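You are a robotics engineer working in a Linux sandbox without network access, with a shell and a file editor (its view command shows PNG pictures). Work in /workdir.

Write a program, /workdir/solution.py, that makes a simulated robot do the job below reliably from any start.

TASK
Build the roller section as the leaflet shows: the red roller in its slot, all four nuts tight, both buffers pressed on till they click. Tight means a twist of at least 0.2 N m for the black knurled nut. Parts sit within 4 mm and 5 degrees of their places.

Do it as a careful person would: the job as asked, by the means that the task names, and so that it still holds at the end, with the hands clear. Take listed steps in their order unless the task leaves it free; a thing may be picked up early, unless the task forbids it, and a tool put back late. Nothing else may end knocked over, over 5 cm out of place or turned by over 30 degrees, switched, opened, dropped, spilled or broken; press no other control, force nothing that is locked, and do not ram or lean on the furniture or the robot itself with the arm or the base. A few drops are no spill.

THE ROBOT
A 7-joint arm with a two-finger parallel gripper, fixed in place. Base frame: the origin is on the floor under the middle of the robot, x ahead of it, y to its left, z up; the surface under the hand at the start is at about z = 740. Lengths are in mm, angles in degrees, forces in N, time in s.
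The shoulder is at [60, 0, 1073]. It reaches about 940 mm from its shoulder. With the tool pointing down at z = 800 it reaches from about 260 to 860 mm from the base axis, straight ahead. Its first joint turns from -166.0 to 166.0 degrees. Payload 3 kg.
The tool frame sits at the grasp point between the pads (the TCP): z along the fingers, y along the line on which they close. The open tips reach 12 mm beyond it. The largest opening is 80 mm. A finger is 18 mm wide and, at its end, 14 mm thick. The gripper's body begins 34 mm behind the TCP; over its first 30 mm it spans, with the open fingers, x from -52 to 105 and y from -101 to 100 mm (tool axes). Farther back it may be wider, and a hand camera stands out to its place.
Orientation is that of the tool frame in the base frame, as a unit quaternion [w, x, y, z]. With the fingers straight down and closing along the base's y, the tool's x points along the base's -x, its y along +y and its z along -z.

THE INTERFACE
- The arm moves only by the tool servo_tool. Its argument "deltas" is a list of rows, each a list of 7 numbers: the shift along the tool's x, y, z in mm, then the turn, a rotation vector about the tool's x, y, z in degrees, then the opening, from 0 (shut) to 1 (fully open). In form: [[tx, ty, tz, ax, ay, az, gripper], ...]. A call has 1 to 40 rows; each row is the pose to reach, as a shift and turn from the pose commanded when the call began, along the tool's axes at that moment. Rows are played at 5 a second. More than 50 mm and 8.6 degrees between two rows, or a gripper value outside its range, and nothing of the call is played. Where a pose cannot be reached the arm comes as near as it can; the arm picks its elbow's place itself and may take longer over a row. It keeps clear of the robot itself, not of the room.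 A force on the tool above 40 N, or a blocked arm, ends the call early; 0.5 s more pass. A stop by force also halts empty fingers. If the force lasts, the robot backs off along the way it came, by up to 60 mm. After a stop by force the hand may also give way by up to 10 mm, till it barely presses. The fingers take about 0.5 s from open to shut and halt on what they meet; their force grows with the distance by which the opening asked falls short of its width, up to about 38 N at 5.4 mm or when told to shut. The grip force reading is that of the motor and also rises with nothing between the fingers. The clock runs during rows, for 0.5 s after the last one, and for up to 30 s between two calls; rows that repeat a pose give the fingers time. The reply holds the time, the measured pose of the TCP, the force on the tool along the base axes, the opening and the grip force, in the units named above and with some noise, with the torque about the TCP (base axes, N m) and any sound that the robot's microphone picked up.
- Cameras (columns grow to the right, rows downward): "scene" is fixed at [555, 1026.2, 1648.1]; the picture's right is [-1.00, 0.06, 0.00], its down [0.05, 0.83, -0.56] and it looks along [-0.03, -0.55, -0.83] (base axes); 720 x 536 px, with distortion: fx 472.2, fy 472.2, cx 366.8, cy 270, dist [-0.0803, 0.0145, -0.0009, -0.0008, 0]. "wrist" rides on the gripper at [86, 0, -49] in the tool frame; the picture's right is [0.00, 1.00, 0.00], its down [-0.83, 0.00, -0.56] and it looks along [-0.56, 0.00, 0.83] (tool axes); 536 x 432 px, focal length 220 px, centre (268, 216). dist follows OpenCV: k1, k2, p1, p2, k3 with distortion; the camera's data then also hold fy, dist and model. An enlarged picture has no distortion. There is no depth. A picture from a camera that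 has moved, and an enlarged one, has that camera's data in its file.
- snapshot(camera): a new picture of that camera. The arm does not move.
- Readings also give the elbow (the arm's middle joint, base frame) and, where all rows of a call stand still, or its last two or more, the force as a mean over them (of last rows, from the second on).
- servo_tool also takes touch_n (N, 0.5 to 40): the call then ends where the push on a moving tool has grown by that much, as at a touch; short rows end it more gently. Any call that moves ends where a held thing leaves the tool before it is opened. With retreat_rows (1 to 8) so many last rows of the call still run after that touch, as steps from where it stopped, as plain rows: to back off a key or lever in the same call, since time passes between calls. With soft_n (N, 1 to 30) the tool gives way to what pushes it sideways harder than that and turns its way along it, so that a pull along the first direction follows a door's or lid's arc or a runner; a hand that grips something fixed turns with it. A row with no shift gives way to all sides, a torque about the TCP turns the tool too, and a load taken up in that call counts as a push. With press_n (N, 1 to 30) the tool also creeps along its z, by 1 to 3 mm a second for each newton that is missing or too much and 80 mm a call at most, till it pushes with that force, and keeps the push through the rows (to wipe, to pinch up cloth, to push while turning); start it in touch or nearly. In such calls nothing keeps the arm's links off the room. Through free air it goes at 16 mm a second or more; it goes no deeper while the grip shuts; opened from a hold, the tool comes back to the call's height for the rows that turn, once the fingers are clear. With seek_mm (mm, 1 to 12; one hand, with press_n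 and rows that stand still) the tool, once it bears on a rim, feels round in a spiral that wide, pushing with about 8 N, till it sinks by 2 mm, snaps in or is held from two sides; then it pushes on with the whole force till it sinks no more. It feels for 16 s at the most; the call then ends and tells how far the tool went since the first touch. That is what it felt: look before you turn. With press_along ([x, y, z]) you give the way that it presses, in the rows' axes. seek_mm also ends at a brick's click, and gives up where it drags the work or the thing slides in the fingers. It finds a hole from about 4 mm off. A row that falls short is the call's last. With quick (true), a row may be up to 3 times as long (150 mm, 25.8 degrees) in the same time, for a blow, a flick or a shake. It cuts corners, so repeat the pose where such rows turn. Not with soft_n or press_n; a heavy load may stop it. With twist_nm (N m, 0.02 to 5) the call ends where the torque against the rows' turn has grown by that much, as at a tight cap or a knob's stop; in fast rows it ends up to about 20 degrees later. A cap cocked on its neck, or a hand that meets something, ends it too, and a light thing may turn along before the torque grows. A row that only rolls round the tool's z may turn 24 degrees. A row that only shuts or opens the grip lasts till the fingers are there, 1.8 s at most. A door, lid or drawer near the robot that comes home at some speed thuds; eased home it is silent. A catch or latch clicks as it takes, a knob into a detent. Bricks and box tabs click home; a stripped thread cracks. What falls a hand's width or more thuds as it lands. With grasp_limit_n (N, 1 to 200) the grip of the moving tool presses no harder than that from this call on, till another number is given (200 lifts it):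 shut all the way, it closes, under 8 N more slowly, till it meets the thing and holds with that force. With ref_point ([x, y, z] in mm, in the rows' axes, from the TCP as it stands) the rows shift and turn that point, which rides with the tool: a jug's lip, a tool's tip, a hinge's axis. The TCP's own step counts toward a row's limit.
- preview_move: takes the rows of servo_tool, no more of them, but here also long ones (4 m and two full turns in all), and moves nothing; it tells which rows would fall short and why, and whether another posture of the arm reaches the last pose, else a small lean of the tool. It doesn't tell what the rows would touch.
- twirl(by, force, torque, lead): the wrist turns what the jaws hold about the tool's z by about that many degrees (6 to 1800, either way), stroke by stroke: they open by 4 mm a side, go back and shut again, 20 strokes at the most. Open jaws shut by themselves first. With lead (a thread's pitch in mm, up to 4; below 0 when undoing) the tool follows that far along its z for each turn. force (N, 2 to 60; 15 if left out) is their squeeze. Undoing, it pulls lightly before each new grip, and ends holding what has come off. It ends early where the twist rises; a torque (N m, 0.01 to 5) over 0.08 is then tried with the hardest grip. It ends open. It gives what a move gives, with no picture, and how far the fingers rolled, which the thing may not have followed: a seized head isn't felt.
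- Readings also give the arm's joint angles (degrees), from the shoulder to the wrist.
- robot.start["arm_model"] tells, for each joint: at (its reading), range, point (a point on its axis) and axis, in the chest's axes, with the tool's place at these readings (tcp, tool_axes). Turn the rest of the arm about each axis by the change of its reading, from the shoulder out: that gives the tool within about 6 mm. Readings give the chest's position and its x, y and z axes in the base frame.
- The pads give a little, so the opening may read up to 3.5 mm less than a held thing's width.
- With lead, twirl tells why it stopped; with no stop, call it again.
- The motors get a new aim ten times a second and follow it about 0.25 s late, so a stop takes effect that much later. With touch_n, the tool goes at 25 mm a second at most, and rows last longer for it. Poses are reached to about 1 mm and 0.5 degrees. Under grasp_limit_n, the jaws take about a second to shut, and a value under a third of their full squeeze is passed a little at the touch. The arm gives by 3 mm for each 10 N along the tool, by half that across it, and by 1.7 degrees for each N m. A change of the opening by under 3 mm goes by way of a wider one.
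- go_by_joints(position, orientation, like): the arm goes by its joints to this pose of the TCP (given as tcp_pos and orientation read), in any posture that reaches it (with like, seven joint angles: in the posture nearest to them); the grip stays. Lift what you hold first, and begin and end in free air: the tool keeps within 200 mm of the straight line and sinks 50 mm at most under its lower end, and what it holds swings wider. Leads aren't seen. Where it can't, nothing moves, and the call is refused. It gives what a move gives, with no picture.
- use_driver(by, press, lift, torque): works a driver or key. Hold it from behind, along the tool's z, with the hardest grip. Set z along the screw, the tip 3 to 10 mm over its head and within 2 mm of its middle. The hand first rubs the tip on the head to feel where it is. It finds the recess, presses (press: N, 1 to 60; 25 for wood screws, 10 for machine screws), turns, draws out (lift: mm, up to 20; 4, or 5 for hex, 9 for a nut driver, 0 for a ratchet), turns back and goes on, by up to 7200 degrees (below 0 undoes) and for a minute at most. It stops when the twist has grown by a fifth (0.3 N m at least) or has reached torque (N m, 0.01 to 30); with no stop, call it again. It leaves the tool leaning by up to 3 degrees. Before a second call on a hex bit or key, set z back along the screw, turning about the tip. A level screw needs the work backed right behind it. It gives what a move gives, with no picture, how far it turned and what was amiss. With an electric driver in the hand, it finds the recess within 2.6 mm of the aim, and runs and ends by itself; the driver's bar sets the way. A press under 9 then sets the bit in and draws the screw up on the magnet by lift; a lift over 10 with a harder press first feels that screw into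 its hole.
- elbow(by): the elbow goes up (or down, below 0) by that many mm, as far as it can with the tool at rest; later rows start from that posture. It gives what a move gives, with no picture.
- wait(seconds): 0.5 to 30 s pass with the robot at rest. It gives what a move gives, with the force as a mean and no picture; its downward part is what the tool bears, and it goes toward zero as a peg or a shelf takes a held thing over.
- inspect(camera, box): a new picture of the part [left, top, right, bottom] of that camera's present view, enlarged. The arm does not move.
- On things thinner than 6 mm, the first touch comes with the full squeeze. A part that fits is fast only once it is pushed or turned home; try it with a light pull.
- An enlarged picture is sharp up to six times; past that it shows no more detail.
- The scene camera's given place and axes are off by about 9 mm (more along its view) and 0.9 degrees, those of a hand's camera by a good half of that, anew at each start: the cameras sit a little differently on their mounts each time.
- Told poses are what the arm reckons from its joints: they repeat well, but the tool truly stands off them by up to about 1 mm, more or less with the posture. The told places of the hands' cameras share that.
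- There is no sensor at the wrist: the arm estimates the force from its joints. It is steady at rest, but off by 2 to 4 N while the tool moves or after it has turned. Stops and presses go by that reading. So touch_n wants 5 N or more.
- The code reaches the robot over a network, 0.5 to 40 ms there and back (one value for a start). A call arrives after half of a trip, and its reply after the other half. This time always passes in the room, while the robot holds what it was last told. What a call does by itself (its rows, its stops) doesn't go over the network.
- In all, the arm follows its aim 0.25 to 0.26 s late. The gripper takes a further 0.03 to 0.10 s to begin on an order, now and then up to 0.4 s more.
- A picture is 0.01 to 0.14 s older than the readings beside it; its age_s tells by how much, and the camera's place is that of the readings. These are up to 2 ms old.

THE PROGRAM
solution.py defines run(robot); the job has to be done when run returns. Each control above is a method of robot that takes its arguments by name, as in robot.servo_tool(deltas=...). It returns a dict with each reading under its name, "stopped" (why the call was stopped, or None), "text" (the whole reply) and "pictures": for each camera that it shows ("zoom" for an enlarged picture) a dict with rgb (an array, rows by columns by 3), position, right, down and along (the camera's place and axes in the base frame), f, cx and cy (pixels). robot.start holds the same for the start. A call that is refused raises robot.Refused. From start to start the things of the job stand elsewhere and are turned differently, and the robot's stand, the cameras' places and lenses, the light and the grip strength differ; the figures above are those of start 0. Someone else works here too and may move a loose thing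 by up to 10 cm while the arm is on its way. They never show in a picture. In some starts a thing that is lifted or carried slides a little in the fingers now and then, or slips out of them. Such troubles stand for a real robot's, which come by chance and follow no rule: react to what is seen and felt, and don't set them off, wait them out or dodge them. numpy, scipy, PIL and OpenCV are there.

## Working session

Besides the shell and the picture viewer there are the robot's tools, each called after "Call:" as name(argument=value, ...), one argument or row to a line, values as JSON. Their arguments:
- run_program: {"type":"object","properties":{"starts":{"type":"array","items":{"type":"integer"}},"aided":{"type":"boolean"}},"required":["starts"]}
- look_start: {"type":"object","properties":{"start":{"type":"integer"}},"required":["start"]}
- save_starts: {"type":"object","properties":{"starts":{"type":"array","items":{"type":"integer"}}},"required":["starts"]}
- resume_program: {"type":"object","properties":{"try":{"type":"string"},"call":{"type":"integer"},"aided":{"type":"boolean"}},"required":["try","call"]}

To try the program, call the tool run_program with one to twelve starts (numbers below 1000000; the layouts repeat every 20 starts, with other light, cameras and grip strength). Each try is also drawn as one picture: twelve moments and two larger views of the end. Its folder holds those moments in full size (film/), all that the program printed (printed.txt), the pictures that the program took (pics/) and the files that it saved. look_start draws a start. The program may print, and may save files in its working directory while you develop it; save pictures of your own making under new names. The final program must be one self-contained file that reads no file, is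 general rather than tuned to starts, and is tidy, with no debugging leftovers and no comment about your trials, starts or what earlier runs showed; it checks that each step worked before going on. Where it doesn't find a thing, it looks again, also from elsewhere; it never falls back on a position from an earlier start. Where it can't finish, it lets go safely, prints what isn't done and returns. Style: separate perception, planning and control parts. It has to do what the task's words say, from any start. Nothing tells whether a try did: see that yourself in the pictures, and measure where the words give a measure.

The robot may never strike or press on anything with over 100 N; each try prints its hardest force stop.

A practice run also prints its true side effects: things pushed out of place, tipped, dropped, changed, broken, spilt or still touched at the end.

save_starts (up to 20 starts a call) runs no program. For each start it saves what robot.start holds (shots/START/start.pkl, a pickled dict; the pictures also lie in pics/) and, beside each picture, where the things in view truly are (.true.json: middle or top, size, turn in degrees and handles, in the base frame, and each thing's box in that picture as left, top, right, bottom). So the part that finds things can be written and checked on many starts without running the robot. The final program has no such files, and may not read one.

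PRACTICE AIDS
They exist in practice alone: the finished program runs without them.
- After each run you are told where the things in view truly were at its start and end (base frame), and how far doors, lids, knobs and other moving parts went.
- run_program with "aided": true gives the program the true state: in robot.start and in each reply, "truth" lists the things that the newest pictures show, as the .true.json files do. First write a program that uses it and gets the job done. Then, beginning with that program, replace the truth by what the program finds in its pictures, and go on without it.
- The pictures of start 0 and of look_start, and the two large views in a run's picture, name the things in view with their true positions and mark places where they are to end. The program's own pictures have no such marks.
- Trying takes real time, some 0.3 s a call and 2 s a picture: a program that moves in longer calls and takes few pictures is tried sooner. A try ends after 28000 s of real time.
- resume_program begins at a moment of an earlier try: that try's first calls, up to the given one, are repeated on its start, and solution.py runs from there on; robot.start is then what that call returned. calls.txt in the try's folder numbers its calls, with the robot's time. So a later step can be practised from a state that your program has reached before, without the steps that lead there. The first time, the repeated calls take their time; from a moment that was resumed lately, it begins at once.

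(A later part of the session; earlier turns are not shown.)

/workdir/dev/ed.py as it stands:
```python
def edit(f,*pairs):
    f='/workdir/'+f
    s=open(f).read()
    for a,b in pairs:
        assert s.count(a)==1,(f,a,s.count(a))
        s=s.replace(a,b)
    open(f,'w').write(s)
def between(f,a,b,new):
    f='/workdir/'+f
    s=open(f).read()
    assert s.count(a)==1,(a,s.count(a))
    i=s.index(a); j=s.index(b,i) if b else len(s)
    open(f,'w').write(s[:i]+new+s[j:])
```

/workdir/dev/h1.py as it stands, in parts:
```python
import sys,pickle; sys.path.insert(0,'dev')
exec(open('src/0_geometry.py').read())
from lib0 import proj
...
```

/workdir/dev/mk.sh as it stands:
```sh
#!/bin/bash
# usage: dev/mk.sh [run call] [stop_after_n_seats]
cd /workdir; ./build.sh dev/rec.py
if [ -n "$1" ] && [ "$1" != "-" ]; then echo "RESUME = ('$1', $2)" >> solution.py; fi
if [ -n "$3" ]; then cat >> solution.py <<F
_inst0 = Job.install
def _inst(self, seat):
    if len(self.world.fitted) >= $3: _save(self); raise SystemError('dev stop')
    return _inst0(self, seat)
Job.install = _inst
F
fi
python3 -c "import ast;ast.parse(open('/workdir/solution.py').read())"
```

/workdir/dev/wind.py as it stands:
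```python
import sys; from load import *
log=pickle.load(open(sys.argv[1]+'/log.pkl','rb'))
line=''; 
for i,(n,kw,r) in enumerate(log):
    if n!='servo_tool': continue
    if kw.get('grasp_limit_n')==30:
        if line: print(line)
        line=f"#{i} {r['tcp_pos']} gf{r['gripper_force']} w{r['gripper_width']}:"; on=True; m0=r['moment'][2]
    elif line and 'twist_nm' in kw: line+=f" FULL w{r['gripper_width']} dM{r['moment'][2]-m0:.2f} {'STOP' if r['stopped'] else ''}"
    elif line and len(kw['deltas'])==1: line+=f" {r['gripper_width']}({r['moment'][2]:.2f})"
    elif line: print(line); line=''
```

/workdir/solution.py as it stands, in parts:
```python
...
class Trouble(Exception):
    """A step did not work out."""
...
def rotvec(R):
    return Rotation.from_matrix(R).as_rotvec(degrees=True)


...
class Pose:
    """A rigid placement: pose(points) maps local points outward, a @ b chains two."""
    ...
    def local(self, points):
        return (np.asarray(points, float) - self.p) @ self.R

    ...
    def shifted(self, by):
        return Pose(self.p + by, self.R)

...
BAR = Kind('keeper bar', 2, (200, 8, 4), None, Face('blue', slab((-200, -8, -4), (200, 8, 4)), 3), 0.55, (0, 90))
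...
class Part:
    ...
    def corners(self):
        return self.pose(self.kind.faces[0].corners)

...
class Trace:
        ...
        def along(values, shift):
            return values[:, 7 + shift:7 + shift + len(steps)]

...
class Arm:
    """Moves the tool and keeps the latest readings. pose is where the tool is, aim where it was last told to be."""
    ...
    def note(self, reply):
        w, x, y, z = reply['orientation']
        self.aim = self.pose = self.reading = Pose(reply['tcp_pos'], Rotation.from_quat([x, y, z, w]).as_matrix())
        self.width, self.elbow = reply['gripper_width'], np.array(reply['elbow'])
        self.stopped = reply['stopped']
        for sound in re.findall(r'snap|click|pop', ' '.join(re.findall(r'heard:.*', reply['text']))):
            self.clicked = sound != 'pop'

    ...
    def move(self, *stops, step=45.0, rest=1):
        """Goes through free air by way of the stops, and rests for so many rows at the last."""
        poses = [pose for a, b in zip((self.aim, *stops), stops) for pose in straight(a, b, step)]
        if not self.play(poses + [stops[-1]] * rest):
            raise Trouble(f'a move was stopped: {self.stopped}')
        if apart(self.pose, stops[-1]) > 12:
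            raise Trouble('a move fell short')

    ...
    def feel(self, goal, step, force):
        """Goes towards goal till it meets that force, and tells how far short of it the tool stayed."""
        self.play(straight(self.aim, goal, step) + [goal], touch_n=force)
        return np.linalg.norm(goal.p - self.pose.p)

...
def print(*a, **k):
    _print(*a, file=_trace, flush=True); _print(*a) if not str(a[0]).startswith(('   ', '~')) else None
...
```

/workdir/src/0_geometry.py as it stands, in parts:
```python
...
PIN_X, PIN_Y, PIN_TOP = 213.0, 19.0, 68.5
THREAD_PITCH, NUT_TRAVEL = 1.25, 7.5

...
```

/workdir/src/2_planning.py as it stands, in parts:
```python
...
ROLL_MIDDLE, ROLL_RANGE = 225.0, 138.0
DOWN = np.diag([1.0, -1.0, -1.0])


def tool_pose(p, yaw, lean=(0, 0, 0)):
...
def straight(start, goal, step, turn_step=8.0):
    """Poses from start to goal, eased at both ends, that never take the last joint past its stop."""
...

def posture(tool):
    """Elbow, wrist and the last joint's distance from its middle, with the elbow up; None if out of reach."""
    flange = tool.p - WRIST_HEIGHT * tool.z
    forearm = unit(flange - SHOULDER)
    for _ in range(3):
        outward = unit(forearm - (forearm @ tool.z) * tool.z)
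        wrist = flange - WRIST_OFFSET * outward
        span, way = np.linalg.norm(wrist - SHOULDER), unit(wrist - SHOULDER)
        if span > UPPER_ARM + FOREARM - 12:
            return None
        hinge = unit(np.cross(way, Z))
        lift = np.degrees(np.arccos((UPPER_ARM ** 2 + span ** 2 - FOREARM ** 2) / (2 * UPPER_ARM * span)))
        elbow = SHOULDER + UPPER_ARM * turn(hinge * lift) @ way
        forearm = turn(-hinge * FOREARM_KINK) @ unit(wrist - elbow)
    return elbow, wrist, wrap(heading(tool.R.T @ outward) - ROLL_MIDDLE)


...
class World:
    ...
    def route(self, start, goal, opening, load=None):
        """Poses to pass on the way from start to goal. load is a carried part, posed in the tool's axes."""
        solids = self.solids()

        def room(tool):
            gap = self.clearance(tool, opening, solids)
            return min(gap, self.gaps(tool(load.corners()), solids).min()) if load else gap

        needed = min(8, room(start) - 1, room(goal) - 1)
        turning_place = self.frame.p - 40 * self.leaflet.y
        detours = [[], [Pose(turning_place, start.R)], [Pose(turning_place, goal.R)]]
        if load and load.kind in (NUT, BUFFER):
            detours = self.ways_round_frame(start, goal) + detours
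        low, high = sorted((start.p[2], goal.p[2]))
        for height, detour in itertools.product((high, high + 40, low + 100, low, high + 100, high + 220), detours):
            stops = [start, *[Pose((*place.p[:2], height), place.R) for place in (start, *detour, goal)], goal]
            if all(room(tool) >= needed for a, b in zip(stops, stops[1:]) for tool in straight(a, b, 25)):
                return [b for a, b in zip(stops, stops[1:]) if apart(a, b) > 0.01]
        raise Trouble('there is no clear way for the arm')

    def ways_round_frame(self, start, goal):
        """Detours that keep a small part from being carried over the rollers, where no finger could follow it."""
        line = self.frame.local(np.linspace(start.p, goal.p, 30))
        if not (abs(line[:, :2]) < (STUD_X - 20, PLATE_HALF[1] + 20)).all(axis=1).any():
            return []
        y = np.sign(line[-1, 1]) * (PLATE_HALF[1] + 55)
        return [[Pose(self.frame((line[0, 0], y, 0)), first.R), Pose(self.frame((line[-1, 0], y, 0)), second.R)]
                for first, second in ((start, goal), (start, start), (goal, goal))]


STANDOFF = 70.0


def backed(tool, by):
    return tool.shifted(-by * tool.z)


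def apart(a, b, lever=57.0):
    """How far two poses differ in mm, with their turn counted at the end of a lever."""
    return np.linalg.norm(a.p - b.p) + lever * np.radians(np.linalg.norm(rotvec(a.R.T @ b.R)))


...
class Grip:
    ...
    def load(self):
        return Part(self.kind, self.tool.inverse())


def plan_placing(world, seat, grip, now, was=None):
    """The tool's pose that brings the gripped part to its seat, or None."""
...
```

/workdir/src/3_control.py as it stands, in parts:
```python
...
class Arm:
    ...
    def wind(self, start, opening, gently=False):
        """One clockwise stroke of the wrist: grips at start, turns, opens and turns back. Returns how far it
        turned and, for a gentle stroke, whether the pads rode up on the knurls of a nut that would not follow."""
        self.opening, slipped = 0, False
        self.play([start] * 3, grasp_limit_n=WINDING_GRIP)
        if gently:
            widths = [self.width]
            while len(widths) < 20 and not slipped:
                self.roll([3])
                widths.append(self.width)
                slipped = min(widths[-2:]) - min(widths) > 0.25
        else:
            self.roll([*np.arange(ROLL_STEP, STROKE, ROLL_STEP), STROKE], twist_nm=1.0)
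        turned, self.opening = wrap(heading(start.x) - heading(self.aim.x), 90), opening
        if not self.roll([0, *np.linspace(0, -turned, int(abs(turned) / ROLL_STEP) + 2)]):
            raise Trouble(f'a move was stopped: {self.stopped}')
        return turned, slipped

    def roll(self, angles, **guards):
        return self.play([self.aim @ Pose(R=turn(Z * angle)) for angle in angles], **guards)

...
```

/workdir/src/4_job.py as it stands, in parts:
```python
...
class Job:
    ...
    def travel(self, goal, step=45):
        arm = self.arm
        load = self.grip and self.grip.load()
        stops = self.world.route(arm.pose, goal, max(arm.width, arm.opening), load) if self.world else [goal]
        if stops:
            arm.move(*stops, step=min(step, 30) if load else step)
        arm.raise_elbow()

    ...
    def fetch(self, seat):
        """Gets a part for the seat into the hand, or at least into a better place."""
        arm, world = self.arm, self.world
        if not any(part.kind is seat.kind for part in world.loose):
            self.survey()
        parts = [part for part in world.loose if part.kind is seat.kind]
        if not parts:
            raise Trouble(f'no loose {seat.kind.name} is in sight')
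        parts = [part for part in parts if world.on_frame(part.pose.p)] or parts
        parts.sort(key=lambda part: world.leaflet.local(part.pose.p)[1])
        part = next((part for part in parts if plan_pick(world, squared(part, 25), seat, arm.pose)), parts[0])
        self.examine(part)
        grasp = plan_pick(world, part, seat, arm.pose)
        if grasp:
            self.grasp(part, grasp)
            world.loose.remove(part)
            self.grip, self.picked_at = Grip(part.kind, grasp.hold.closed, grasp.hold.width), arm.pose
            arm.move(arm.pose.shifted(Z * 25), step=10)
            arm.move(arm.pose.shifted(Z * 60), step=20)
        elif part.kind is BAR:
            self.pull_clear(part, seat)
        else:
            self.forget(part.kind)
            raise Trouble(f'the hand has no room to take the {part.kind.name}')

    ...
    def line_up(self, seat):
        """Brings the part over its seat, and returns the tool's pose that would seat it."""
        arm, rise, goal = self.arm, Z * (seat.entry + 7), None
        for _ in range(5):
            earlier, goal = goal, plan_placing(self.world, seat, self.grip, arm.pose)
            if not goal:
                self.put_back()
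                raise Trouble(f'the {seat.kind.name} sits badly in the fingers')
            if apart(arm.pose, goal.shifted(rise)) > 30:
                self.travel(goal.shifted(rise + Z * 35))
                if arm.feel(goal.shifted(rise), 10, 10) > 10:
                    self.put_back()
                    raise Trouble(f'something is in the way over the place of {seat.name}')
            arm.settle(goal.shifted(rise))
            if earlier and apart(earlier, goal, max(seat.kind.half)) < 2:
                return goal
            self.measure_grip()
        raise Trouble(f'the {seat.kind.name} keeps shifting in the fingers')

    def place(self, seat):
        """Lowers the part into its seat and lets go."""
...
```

```bash
cd /workdir/dev; python3 wind.py ../runs/027_start60 | sed -n 18,36p; grep -n "locate nut" ../runs/027_start60/trace.txt; for s in 55 49 53; do echo $s; python3 wind.py ../runs/027_start$s | grep -v FULL | cut -c1-260; done
```

```text
#441 [459.1, 601.9, 819.4] gf32.5 w24.6: FULL w24.6 dM-0.19 
#444 [459.0, 602.0, 818.8] gf32.9 w25.2: FULL w25.2 dM-0.12 
#447 [458.9, 602.1, 818.6] gf32.5 w24.9: FULL w24.9 dM-0.18 
#450 [458.6, 601.7, 817.4] gf32.4 w25.2: FULL w24.9 dM-0.12 
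#453 [459.2, 601.9, 816.3] gf32.9 w25.2: FULL w25.2 dM-0.25 
#456 [459.0, 601.8, 816.1] gf32.7 w24.9: FULL w24.9 dM-0.16 
#459 [458.5, 601.7, 815.8] gf32.6 w25.2: FULL w25.2 dM-0.16 
#462 [459.2, 601.9, 815.1] gf33.0 w24.6: FULL w24.6 dM-0.21 
#465 [458.7, 601.8, 814.5] gf33.6 w25.2: FULL w25.2 dM-0.20 
#468 [458.6, 601.9, 813.9] gf32.7 w24.9: FULL w24.9 dM-0.05 
#471 [459.2, 601.8, 813.6] gf32.9 w24.9: FULL w24.9 dM-0.27 
#474 [458.6, 601.8, 812.9] gf32.6 w25.2: FULL w25.2 dM-0.22 
#477 [459.5, 602.2, 811.7] gf33.3 w24.9: FULL w24.9 dM0.20 
#480 [459.2, 602.2, 811.5] gf33.0 w25.2: FULL w24.9 dM-0.58 
#483 [459.1, 601.9, 810.8] gf33.0 w25.2: 25.5(0.23) 25.5(0.32)
#487 [459.0, 601.9, 811.3] gf32.3 w25.2: 25.5(0.42) 25.5(0.41)
#491 [458.7, 601.9, 811.5] gf33.1 w24.9: 25.2(0.24) 25.2(0.18)
#521 [658.0, 275.3, 819.3] gf32.8 w25.2: FULL w25.2 dM-0.42 
#524 [657.7, 275.2, 818.5] gf32.9 w24.9: FULL w24.9 dM0.26 
422:~ locate nut (array([-0.03, -0.02,  2.28]), array([0.88, 1.08, 0.  ]), np.float64(0.97))
504:~ locate nut (array([-0.8 , -0.44,  0.04]), array([-0.57, -0.03, -0.  ]), np.float64(0.99))
531:~ locate nut (array([0.4 , 0.02, 3.03]), array([-1.59, -2.08,  0.  ]), np.float64(0.99))
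589:~ locate nut (array([ 0.22, -0.69,  0.11]), array([0.75, 2.76, 0.  ]), np.float64(0.99))
617:~ locate nut (array([-0.18,  0.03,  2.91]), array([ 0.02,  1.21, -0.  ]), np.float64(1.0))
692:~ locate nut (array([-0.57, -0.22,  0.5 ]), array([ 0.1 ,  0.84, -0.  ]), np.float64(1.0))
721:~ locate nut (array([ 0.22, -0.07,  2.93]), array([-0.66,  0.76, -0.  ]), np.float64(1.0))
785:~ locate nut (array([ 0.02, -0.5 ,  0.19]), array([-1.32, -0.89,  0.  ]), np.float64(1.0))
55
#331 [722.5, 337.9, 812.1] gf26.5 w25.2: 24.9(0.20) 24.9(0.24) 24.9(0.27) 24.9(0.36) 24.9(0.39) 25.2(0.31) 25.2(0.20)
#340 [722.8, 337.9, 811.1] gf24.3 w25.2: 25.2(0.24) 25.2(0.23) 25.2(0.21) 25.2(0.42) 25.5(0.41) 25.5(0.37)
#348 [722.4, 337.9, 810.9] gf26.7 w25.2: 25.2(0.25) 25.2(0.32) 25.2(0.40) 25.2(0.43) 25.2(0.47) 25.5(0.48) 25.5(0.27)
#424 [460.1, 601.8, 812.0] gf27.6 w25.2: 25.2(0.19) 25.2(0.01) 25.2(-0.02) 24.9(0.04) 24.9(0.09) 24.9(0.17) 24.9(0.17) 24.9(0.32) 25.2(0.27) 25.2(0.25)
#436 [459.8, 601.5, 811.5] gf24.5 w25.5: 25.5(0.35) 25.5(0.14) 25.5(0.16) 25.5(0.05) 25.2(-0.03) 25.2(0.13) 25.2(0.22) 25.2(0.23) 25.5(0.10) 25.5(0.31)
#448 [460.1, 601.4, 810.9] gf24.8 w25.5: 25.5(0.25) 25.5(0.12) 25.5(0.11) 25.5(0.03) 25.2(0.03) 25.2(0.14) 25.2(0.17) 25.2(0.23) 25.5(0.15) 25.5(0.15)
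#527 [658.8, 274.4, 812.3] gf25.0 w25.2: 25.2(0.15) 25.2(0.10) 24.9(0.13) 24.9(0.22) 24.9(0.24) 24.9(0.33) 25.2(0.19) 25.2(0.28)
#537 [658.8, 274.3, 811.1] gf24.6 w25.5: 25.5(0.23) 25.5(0.00) 25.2(0.03) 25.2(0.13) 25.2(0.37) 25.2(0.34) 25.5(0.28) 25.5(0.32)
#547 [658.6, 274.6, 810.9] gf26.6 w25.5: 25.5(0.23) 25.5(0.16) 25.2(0.07) 25.2(0.14) 25.2(0.30) 25.2(0.28) 25.2(0.29) 25.5(0.28) 25.5(0.36)
#625 [396.2, 538.1, 810.6] gf24.7 w25.5: 25.5(0.13) 25.5(0.07) 25.2(0.13) 25.2(-0.04) 25.2(0.12) 25.2(0.34) 25.2(0.13) 25.5(0.30) 25.5(0.16)
#636 [396.4, 538.0, 810.8] gf24.9 w25.5: 25.5(0.20) 25.5(0.06) 25.2(0.15) 25.2(0.03) 25.2(0.03) 24.9(0.12) 24.9(0.14) 25.2(0.12) 25.2(0.22)
#647 [396.7, 538.0, 812.1] gf27.7 w25.2: 25.2(0.23) 25.2(0.05) 24.9(0.12) 24.9(0.12) 24.9(0.21) 24.9(0.34) 24.9(0.40) 24.9(0.35) 25.2(0.22) 25.2(0.12)
49
#341 [722.6, 338.1, 811.0] gf33.3 w25.5: 25.5(0.29) 25.1(0.29) 25.1(0.34) 25.1(0.37) 25.1(0.62) 25.1(0.51) 25.5(0.44) 25.5(0.46)
#351 [722.4, 338.2, 810.7] gf33.1 w25.5: 25.5(0.21) 25.1(0.19) 25.1(0.19) 25.1(0.24) 25.1(0.24) 25.1(0.46) 25.5(0.38) 25.5(0.37)
#361 [722.6, 338.2, 811.7] gf32.6 w25.5: 25.5(0.16) 25.1(0.20) 25.1(0.20) 25.1(0.30) 25.1(0.47) 25.1(0.47) 25.5(0.49) 25.5(0.39)
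#438 [459.2, 601.4, 811.3] gf32.9 w25.1: 25.5(0.44) 25.5(0.37)
#442 [459.2, 601.4, 811.0] gf33.3 w25.1: 25.5(0.29) 25.5(0.36)
#446 [459.3, 601.5, 810.9] gf32.9 w25.1: 25.5(0.45) 25.5(0.43)
#518 [659.1, 274.4, 810.9] gf33.0 w25.5: 25.5(0.35) 25.5(0.30) 25.5(0.13) 25.5(0.03) 25.1(0.06) 25.1(0.14) 25.1(0.30) 25.1(0.38) 25.1(0.27) 25.5(0.23) 25.5(0.26)
#531 [659.1, 274.4, 811.1] gf33.1 w25.5: 25.5(0.19) 25.5(0.26) 25.5(0.25) 25.1(0.00) 24.7(0.10) 24.7(0.05) 24.7(0.19) 24.7(0.37) 24.7(0.32) 25.1(0.14) 25.1(0.19)
#544 [658.7, 274.5, 812.0] gf32.4 w25.1: 25.1(0.27) 25.1(0.08) 25.1(0.15) 25.1(0.15) 24.7(0.02) 24.7(0.02) 24.7(0.13) 24.7(0.23) 24.7(0.41) 25.1(0.21) 25.1(0.16)
#625 [396.1, 537.9, 811.3] gf33.3 w25.5: 25.5(0.19) 25.1(0.12) 25.1(0.09) 25.1(0.19) 25.1(0.26) 25.1(0.38) 25.1(0.35) 25.5(0.25) 25.5(0.11)
#636 [395.3, 537.5, 811.0] gf33.2 w25.5: 25.5(0.22) 25.1(0.14) 25.1(0.18) 25.1(0.19) 25.1(0.27) 25.1(0.42) 25.1(0.32) 25.5(0.36) 25.5(0.33)
#647 [396.1, 537.9, 811.5] gf33.1 w25.5: 25.5(0.22) 25.5(0.09) 25.1(0.12) 25.1(0.12) 25.1(0.28) 25.1(0.60) 25.1(0.42) 25.5(0.45) 25.5(0.38)
53
#335 [721.3, 338.6, 810.9] gf27.3 w25.0: 25.0(0.24) 25.2(0.17) 25.4(0.06) 25.5(0.18)
#341 [721.8, 338.8, 811.5] gf26.3 w24.7: 24.8(0.31) 25.0(0.28) 25.1(0.24)
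#346 [722.1, 338.6, 811.7] gf26.9 w24.7: 24.8(-0.04) 25.0(0.08) 25.0(0.11)
#420 [458.7, 601.7, 811.6] gf28.1 w25.4: 25.4(0.18) 25.4(0.03) 25.2(-0.07) 25.0(-0.06) 24.8(-0.11) 24.8(0.18) 24.8(0.15) 25.0(0.22) 25.0(0.10) 25.2(0.08) 25.4(0.05)
#433 [458.7, 601.7, 810.7] gf26.9 w25.5: 25.6(0.20) 25.6(0.12) 25.5(0.19) 25.4(0.02) 25.2(0.01) 25.1(0.03) 25.1(0.21) 25.2(0.31) 25.4(0.20) 25.5(0.09)
#445 [459.0, 601.9, 812.1] gf28.6 w25.2: 25.4(0.26) 25.4(0.33) 25.2(0.08) 25.1(0.11) 25.0(-0.04) 24.8(0.13) 24.8(0.29) 24.8(0.35) 25.0(0.31) 25.2(0.31) 25.4(0.28)
#526 [657.8, 275.1, 811.1] gf27.6 w25.5: 25.5(-0.13) 25.4(-0.16) 25.4(-0.17) 25.1(-0.37) 25.1(-0.17) 25.1(-0.12) 25.2(0.06) 25.4(-0.06) 25.5(0.07)
#537 [658.0, 275.2, 810.9] gf28.0 w25.5: 25.5(0.11) 25.4(-0.14) 25.4(-0.22) 25.1(-0.41) 25.0(-0.31) 25.1(-0.18) 25.0(-0.01) 25.1(-0.07) 25.2(-0.03) 25.4(-0.06) 25.4(-0.04)
#550 [658.0, 275.1, 811.7] gf28.1 w25.4: 25.4(-0.22) 25.2(-0.23) 25.0(-0.21) 25.0(-0.05) 24.8(0.13) 24.8(0.15) 25.0(0.07) 25.0(0.07) 25.2(0.07) 25.4(-0.11)
#629 [395.4, 538.2, 811.5] gf28.3 w25.4: 25.4(0.26) 25.4(-0.04) 25.2(0.01) 25.0(0.08) 25.0(-0.01) 24.8(0.05) 24.8(0.21) 25.0(0.26) 25.0(0.15) 25.2(0.21) 25.4(0.21)
#642 [395.4, 538.1, 811.6] gf27.8 w25.4: 25.4(0.25) 25.4(0.22) 25.2(0.08) 25.1(0.24) 25.0(0.15) 24.8(0.10) 24.8(0.12) 25.0(0.27) 25.0(0.28) 25.2(0.23) 25.4(0.23)
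#655 [396.0, 538.5, 811.2] gf26.9 w25.5: 25.6(0.02) 25.6(0.14) 25.5(0.22) 25.4(-0.01) 25.2(0.03) 25.1(0.20) 25.1(0.34) 25.1(0.33) 25.4(0.20) 25.5(0.12)
```

```bash
cd /workdir; cat > /tmp/e.py <<'E'
import sys; sys.path.insert(0,'/workdir/dev')
from ed import *
edit('src/3_control.py',
('''                slipped = min(widths[-2:]) - min(widths) > 0.25
''','''                slipped = min(widths[-2:]) - min(widths) > 0.25
            self.roll(np.linspace(0, 1.3 * KNURL_PITCH, 8))
'''))
edit('src/0_geometry.py',('THREAD_PITCH, NUT_TRAVEL = 1.25, 7.5','THREAD_PITCH, NUT_TRAVEL, KNURL_PITCH = 1.25, 7.5, 30.0'))
E
python3 /tmp/e.py; ls runs/027_start44/film; grep -n "buffer" runs/027_start44/trace.txt | head -20; sed -n '/== fetch buffer 1/,/== survey/p' runs/027_start44/trace.txt | cut -c1-200 | head -50
```

```text
00_0s.png
01_41s.png
02_106s.png
03_173s.png
04_273s.png
05_404s.png
06_593s.png
07_733s.png
08_907s.png
09_1117s.png
10_1203s.png
11_1273s.png
37:~     buffer [320.64 748.74 768.51] x[-0.71  0.71  0.01] z[ 0.   -0.01  1.  ] seen 0.99
38:~     buffer [272.78 717.21 768.64] x[-0.71  0.71  0.03] z[ 0.02 -0.02  1.  ] seen 0.96 (0.7s)
275:~     buffer [320.52 748.67 767.98] x[-0.71  0.71  0.01] z[ 0.   -0.01  1.  ] seen 0.97
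276:~     buffer [272.47 717.27 768.09] x[-0.71  0.71  0.02] z[ 0.02 -0.01  1.  ] seen 0.97 (1.3s)
334:~     buffer [320.78 749.97 768.  ] x[-0.71  0.7   0.05] z[-0.01 -0.08  1.  ] seen 0.99
335:~     buffer [272.57 718.4  768.14] x[-0.71  0.71 -0.02] z[-0.01  0.02  1.  ] seen 0.98 (1.1s)
741:~ == fetch buffer 1 real 1016
745:~ measure buffer [320.38 748.78 768.65] x[-0.71  0.71  0.  ] z[ 0. -0.  1.] seen 1.00 (0.0s)
754:~ == place buffer 1 real 1026
756:buffer 1: a move was stopped: stopped in row 8: the held thing left the tool; the commanded pose is now the measured one
760:~ == fetch buffer 1 real 1029
771:~     buffer [272.61 717.32 768.45] x[-0.71  0.71  0.02] z[ 0.02 -0.01  1.  ] seen 0.97 (4.4s)
775:~ measure buffer [272.65 717.01 768.81] x[-0.71  0.71 -0.  ] z[-0.  0.  1.] seen 1.00 (0.0s)
784:~ == place buffer 1 real 1059
794:~ == press_home buffer 1 real 1071
796:~ locate buffer (array([ 0.  ,  0.21, -2.26]), array([ 0.28, -1.47,  0.  ]), np.float64(1.0))
802:~ locate buffer (array([0.69, 0.18, 0.12]), array([ 0.25, -1.33, -0.  ]), np.float64(1.0))
804:~ == fetch buffer 2 real 1079
815:buffer 2: no loose buffer is in sight
819:~ == fetch buffer 2 real 1099
~ == fetch buffer 1 real 1016
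~ plan_pick tool [318.37 748.58 783.76] yaw/lean (np.float64(390.04857553483856), array([ 5.01, -8.66,  0.  ])) open 40.0 w 24 (0.1s)
   #663 servo n=14  p=[341.2, 714.2, 883.4] F=[-0.1, -0.6, -0.3] M=0.02 w=79.9 q3=8 q7=-63 t=1031.1 
   #665 servo n=3  p=[314.8, 742.7, 883.0] F=[0.2, 0.3, -0.9] M=-0.04 w=79.9 q3=9 q7=-61 t=1032.3 
~ measure buffer [320.38 748.78 768.65] x[-0.71  0.71  0.  ] z[ 0. -0.  1.] seen 1.00 (0.0s)
~ plan_pick tool [322.34 746.82 784.4 ] yaw/lean (np.float64(315.0485755348385), array([ 7.07,  7.08, -0.  ])) open 40.0 w 24 (0.1s)
   #667 servo n=6  p=[331.8, 738.3, 852.6] F=[0.5, -0.4, 0.2] M=0.1 w=79.9 q3=14 q7=-67 t=1034.2 
   #668 servo n=6 {'touch_n': 10} p=[326.2, 743.9, 808.5] F=[0.2, 0.3, -1.1] M=-0.01 w=40.0 q3=13 q7=-67 t=1036.8 
~ last look [ 0.25 -0.35  0.41]
   #670 servo n=9 {'touch_n': 7} p=[322.4, 746.6, 785.5] F=[0.1, 0.6, 1.4] M=-0.1 w=40.0 q3=13 q7=-67 t=1039.3 
   #671 servo n=3 {'grasp_limit_n': 200} p=[322.4, 746.5, 785.5] F=[0.3, 0.6, 1.8] M=-0.1 w=22.5 q3=13 q7=-67 t=1040.6 ['mean force: [0.25, 0.69, 1.61]']
   #672 servo n=6  p=[322.5, 746.5, 810.4] F=[-1.1, 1.0, -1.1] M=-0.06 w=22.5 q3=12 q7=-67 t=1042.3 
   #673 servo n=6  p=[322.7, 746.7, 870.3] F=[-1.5, 0.4, -0.7] M=-0.12 w=22.5 q3=12 q7=-67 t=1044.1 
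~ == place buffer 1 real 1026
   #674 servo n=10  p=[401.4, 634.6, 886.4] F=[0.9, -0.4, 1.2] M=-0.19 w=0.0 q3=14 q7=-76 t=1046.3 ['heard: thud', 'stopped in row 8: the held thing left the tool; the commanded pose is now the measur
buffer 1: a move was stopped: stopped in row 8: the held thing left the tool; the commanded pose is now the measured one
~ == recover  real 1028
   #675 servo n=3 {'grasp_limit_n': 200} p=[398.6, 636.3, 886.1] F=[0.1, -2.0, -0.8] M=-0.06 w=0.0 q3=14 q7=-76 t=1047.4 ['mean force: [-0.13, -1.68, -0.4]']
~ state 675
~ == fetch buffer 1 real 1029
~ == survey  real 1029
```

View /workdir/runs/027_start44/film.png

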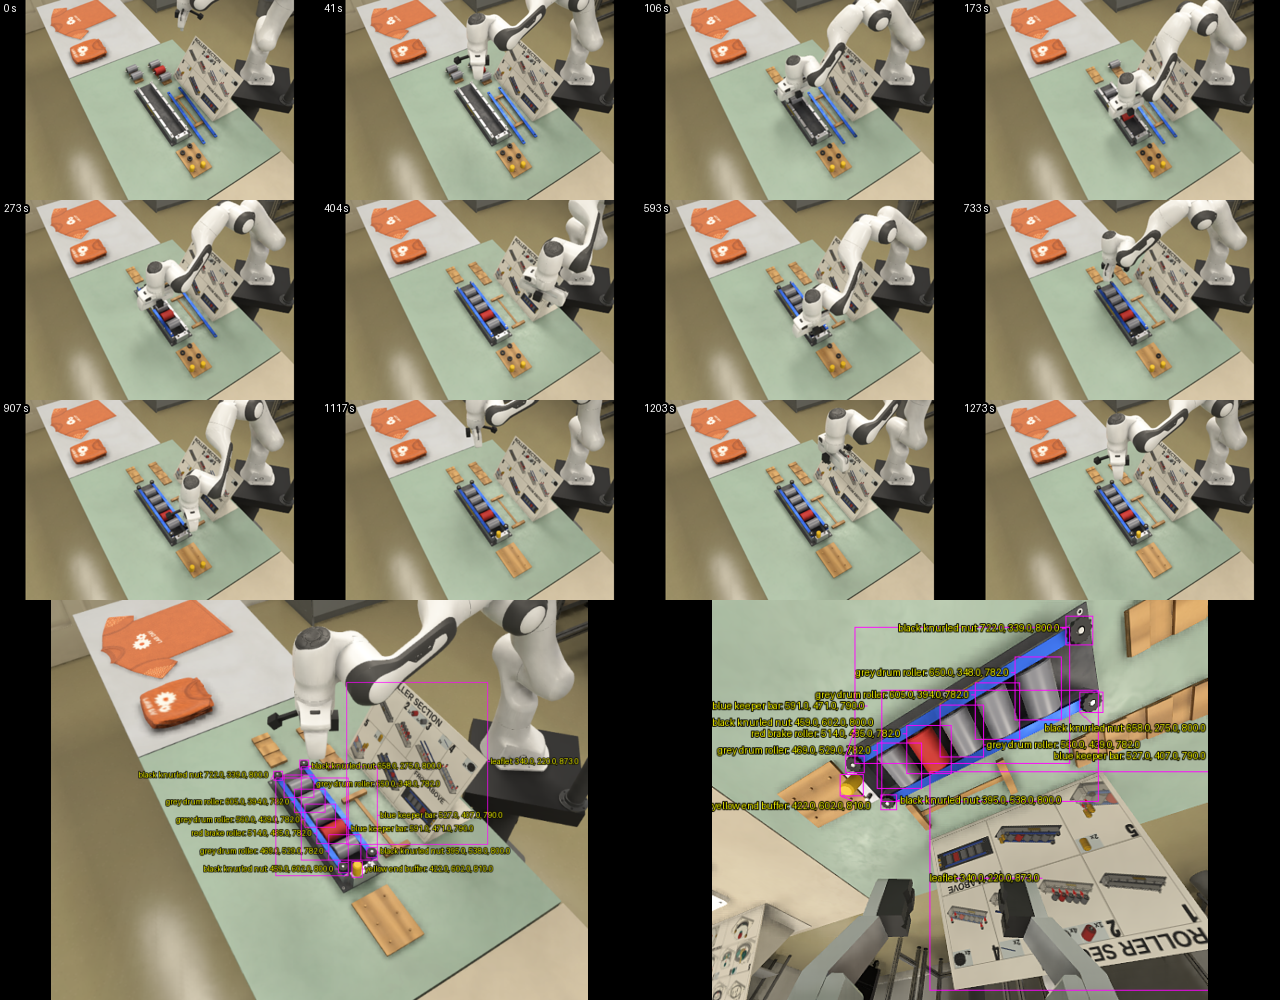

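```bash
cd /workdir; cat > /tmp/e.py <<'E'
import sys; sys.path.insert(0,'/workdir/dev')
from ed import *
between('src/2_planning.py','''            stops = [start, *[Pose((*place.p[:2], height)''','''    def ways_round_frame''',
'''            stops = [start, *[Pose((*place.p[:2], height), place.R) for place in (start, *detour, goal)], goal]
            if all(room(tool) >= needed for tool in along(stops, 25)):
                if load and load.kind is not BAR:
                    stops = [start, *self.lowered(along(stops[1:-1], 15), start, goal, load, room), goal]
                return [b for a, b in zip(stops, stops[1:]) if apart(a, b) > 0.01]
        raise Trouble('there is no clear way for the arm')

    def lowered(self, way, start, goal, load, room):
        """The way brought down as near to the bench as there is room for, so that a load has no long fall."""
        def lowest(tool):
            while tool(load.corners())[:, 2].min() > self.frame.p[2] + CARRY_HEIGHT + 4 and room(tool) > 14:
                tool = tool.shifted(-4 * Z)
            return tool.p[2]

        heights = np.array([start.p[2], *map(lowest, way), goal.p[2]])
        heights = np.max([heights[:-2], heights[1:-1], heights[2:]], axis=0)
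        steps = np.arange(len(way))
        heights = (heights - 18 * abs(steps - steps[:, None])).max(axis=1)
        return [Pose((*tool.p[:2], height), tool.R) for tool, height in zip(way, heights)]

''')
edit('src/2_planning.py',
('''def posture(tool):''','''def along(stops, step):
    return stops[:1] + [pose for a, b in zip(stops, stops[1:]) for pose in straight(a, b, step)]


def posture(tool):'''),
('STANDOFF = 70.0\n\n\n',''),
('''DOWN = np.diag([1.0, -1.0, -1.0])
''','''DOWN = np.diag([1.0, -1.0, -1.0])
STANDOFF, CARRY_HEIGHT = 70.0, 26.0
'''))
edit('src/4_job.py',
('''            arm.move(arm.pose.shifted(Z * 60), step=20)
        elif''','''            if part.kind is BAR:
                arm.move(arm.pose.shifted(Z * 45), step=20)
        elif'''),
('''                self.travel(goal.shifted(rise + Z * 35))
                if arm.feel(goal.shifted(rise), 10, 10) > 10:''','''                self.travel(goal.shifted(rise + Z * (30 if seat.kind is BAR else 12)))
                if arm.feel(goal.shifted(rise), 10, 10) > 8:'''))
E
python3 /tmp/e.py; grep -n "along" src/*.py | grep -v '"""' | head -30
cat > dev/drop.py <<'E'


# ---- dev drop harness ----
import random as _rnd
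_rnd.seed(None)
_drop = {'left': None, 'done': collections.Counter()}
_play0, _grasp0, _fetch1, _letgo0 = Arm.play, Job.grasp, Job.fetch, Job.let_go
def _fetch2(self, seat):
    _drop['seat'] = seat; _drop['left'] = None
    _fetch1(self, seat)
    if self.grip and _drop['done'][seat.name] < DROPS.get(seat.name.split()[0], 0):
        goal = plan_placing(self.world, seat, self.grip, self.arm.pose)
        n = len(self.world.route(self.arm.pose, goal.shifted(Z * (seat.entry + 19)), self.arm.width, self.grip.load()))
        _drop['left'] = _rnd.randint(0, 12 if seat.kind is BAR else n + 1)
def _play(self, poses, **guards):
    k = _drop['left']
    if k is None or 'touch_n' in guards and k > 0 and len(poses) <= k: 
        if k is not None: _drop['left'] = 0
        return _play0(self, poses, **guards)
    if k >= len(poses):
        _drop['left'] -= len(poses); return _play0(self, poses, **guards)
    _drop['left'] = None; _drop['done'][_drop['seat'].name] += 1
    if k > 36: _play0(self, poses[:k - 5]); poses, k = poses[k - 5:], 5
    poses = (poses + poses[-1:] * 3)[:k + 2]
    rows = [[float(v) for v in (*self.aim.local(p.p), *rotvec(self.aim.R.T @ p.R), 0 if i < k else min((self.width + 12) / 80, 1))] for i, p in enumerate(poses)]
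    self.note(self.robot.servo_tool(deltas=rows))
    print('DROP', _drop['seat'].name, 'at', poses[k].p.round())
    _play0(self, [self.aim] * 3)
    self.stopped = 'harness'
    return False
def _letgo(self):
    _drop['left'] = None; return _letgo0(self)
Arm.play, Job.fetch, Job.let_go = _play, _fetch2, _letgo
_seats0 = plan_seats
def plan_seats(world, slot):
    return [s for s in _seats0(world, slot) if s.name.split()[0] in ONLY]
_exam0 = Job.examine
def _exam(self, part):
    _exam0(self, part)
    if _drop['done'][_drop['seat'].name]: print('  found', part.kind.name, 'frame', self.world.frame.local(part.pose.p).round(), 'axes up', (part.pose.R.T @ Z).round(2), 'seen %.2f' % part.seen)
Job.examine = _exam
E
cat > dev/mkdrop.sh <<'E'
#!/bin/bash
# dev/mkdrop.sh "{'buffer':2}" "('buffer',)"
cd /workdir; dev/mk.sh; cat dev/drop.py >> solution.py; echo "DROPS, ONLY = $1, $2" >> solution.py
E
chmod +x dev/mkdrop.sh; cat build.sh
```

```text
src/0_geometry.py:148:# The frame's axes: x along the rails towards the buffers, z up from the bench.
src/0_geometry.py:158:# The leaflet's axes: x along its foot, y from the foot to the back of its stand, z up.
src/0_geometry.py:238:    along = BAR.faces[0].corners[:, 0]
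src/0_geometry.py:239:    return [bar.corners()[along * end > 145] for end in (-1, 1)]
src/1_perception.py:32:    axes = np.column_stack([picture[key] for key in ('right', 'down', 'along')])
src/1_perception.py:153:        def along(values, shift):
src/1_perception.py:156:        contrast = np.linalg.norm(along(rgb, 1) - along(rgb, -1), axis=2)
src/1_perception.py:158:        inside = np.max([along(own, -2), along(own, -3), 0.4 * along(own, -7)], axis=0)
src/1_perception.py:159:        outside = np.minimum(along(own, 2), along(own, 3))
src/1_perception.py:338:    along = (np.median(red) - middle) / (right - left) * 2 * (STUD_X - NUT.half[0]) * np.sign(np.median(buffers) - middle)
src/1_perception.py:339:    slot = int(abs(SLOTS - along).argmin())
src/1_perception.py:340:    return slot if abs(SLOTS[slot] - along) < 20 else None
src/2_planning.py:36:def along(stops, step):
src/2_planning.py:138:            if all(room(tool) >= needed for tool in along(stops, 25)):
src/2_planning.py:140:                    stops = [start, *self.lowered(along(stops[1:-1], 15), start, goal, load, room), goal]
src/2_planning.py:206:    def __init__(self, width, rise, along=0, pitch=0, lean=0, cost=0, yaw=0, tipped=0):
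src/2_planning.py:208:            return Pose(X * along, turn(X * (tipped + side_lean)) @ turn(Y * pitch)) @ tool_pose(Z * rise, yaw)
src/2_planning.py:219:    BAR: [Hold(16, 10, along, lean=lean, cost=cost) for along, cost in ((-32, 0), (32, 8)) for lean in (0, 3, -3, 6, -6)],
src/2_planning.py:223:BAR_END_HOLDS = [Hold(width, rise + shallow, along, pitch, lean, shallow, tipped=tipped)
src/2_planning.py:224:                 for width, rise, tipped in ((16, 8, 0), (8, 11, 90)) for shallow in (0, 2, 4) for along in (-189, 189)
src/3_control.py:70:        self.play([self.aim] * 8, press_n=force, press_along=(self.aim.R.T @ -Z).tolist(), **search)
#!/bin/sh
# ./build.sh [extra dev files...]
cd /workdir && cat src/[0-9]*.py "$@" > solution.py && python3 -c "import ast;ast.parse(open('solution.py').read())" && wc -l solution.py
```

```bash
cd /workdir; sed -i 's/^def along(stops, step)/def way_through(stops, step)/; s/in along(stops, 25)/in way_through(stops, 25)/; s/lowered(along(stops/lowered(way_through(stops/' src/2_planning.py; dev/mkdrop.sh "{'buffer':3}" "('buffer',)"; tail -3 solution.py
```

```text
1761 solution.py
    if _drop['done'][_drop['seat'].name]: print('  found', part.kind.name, 'frame', self.world.frame.local(part.pose.p).round(), 'axes up', (part.pose.R.T @ Z).round(2), 'seen %.2f' % part.seen)
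Job.examine = _exam
DROPS, ONLY = {'buffer':3}, ('buffer',)
```

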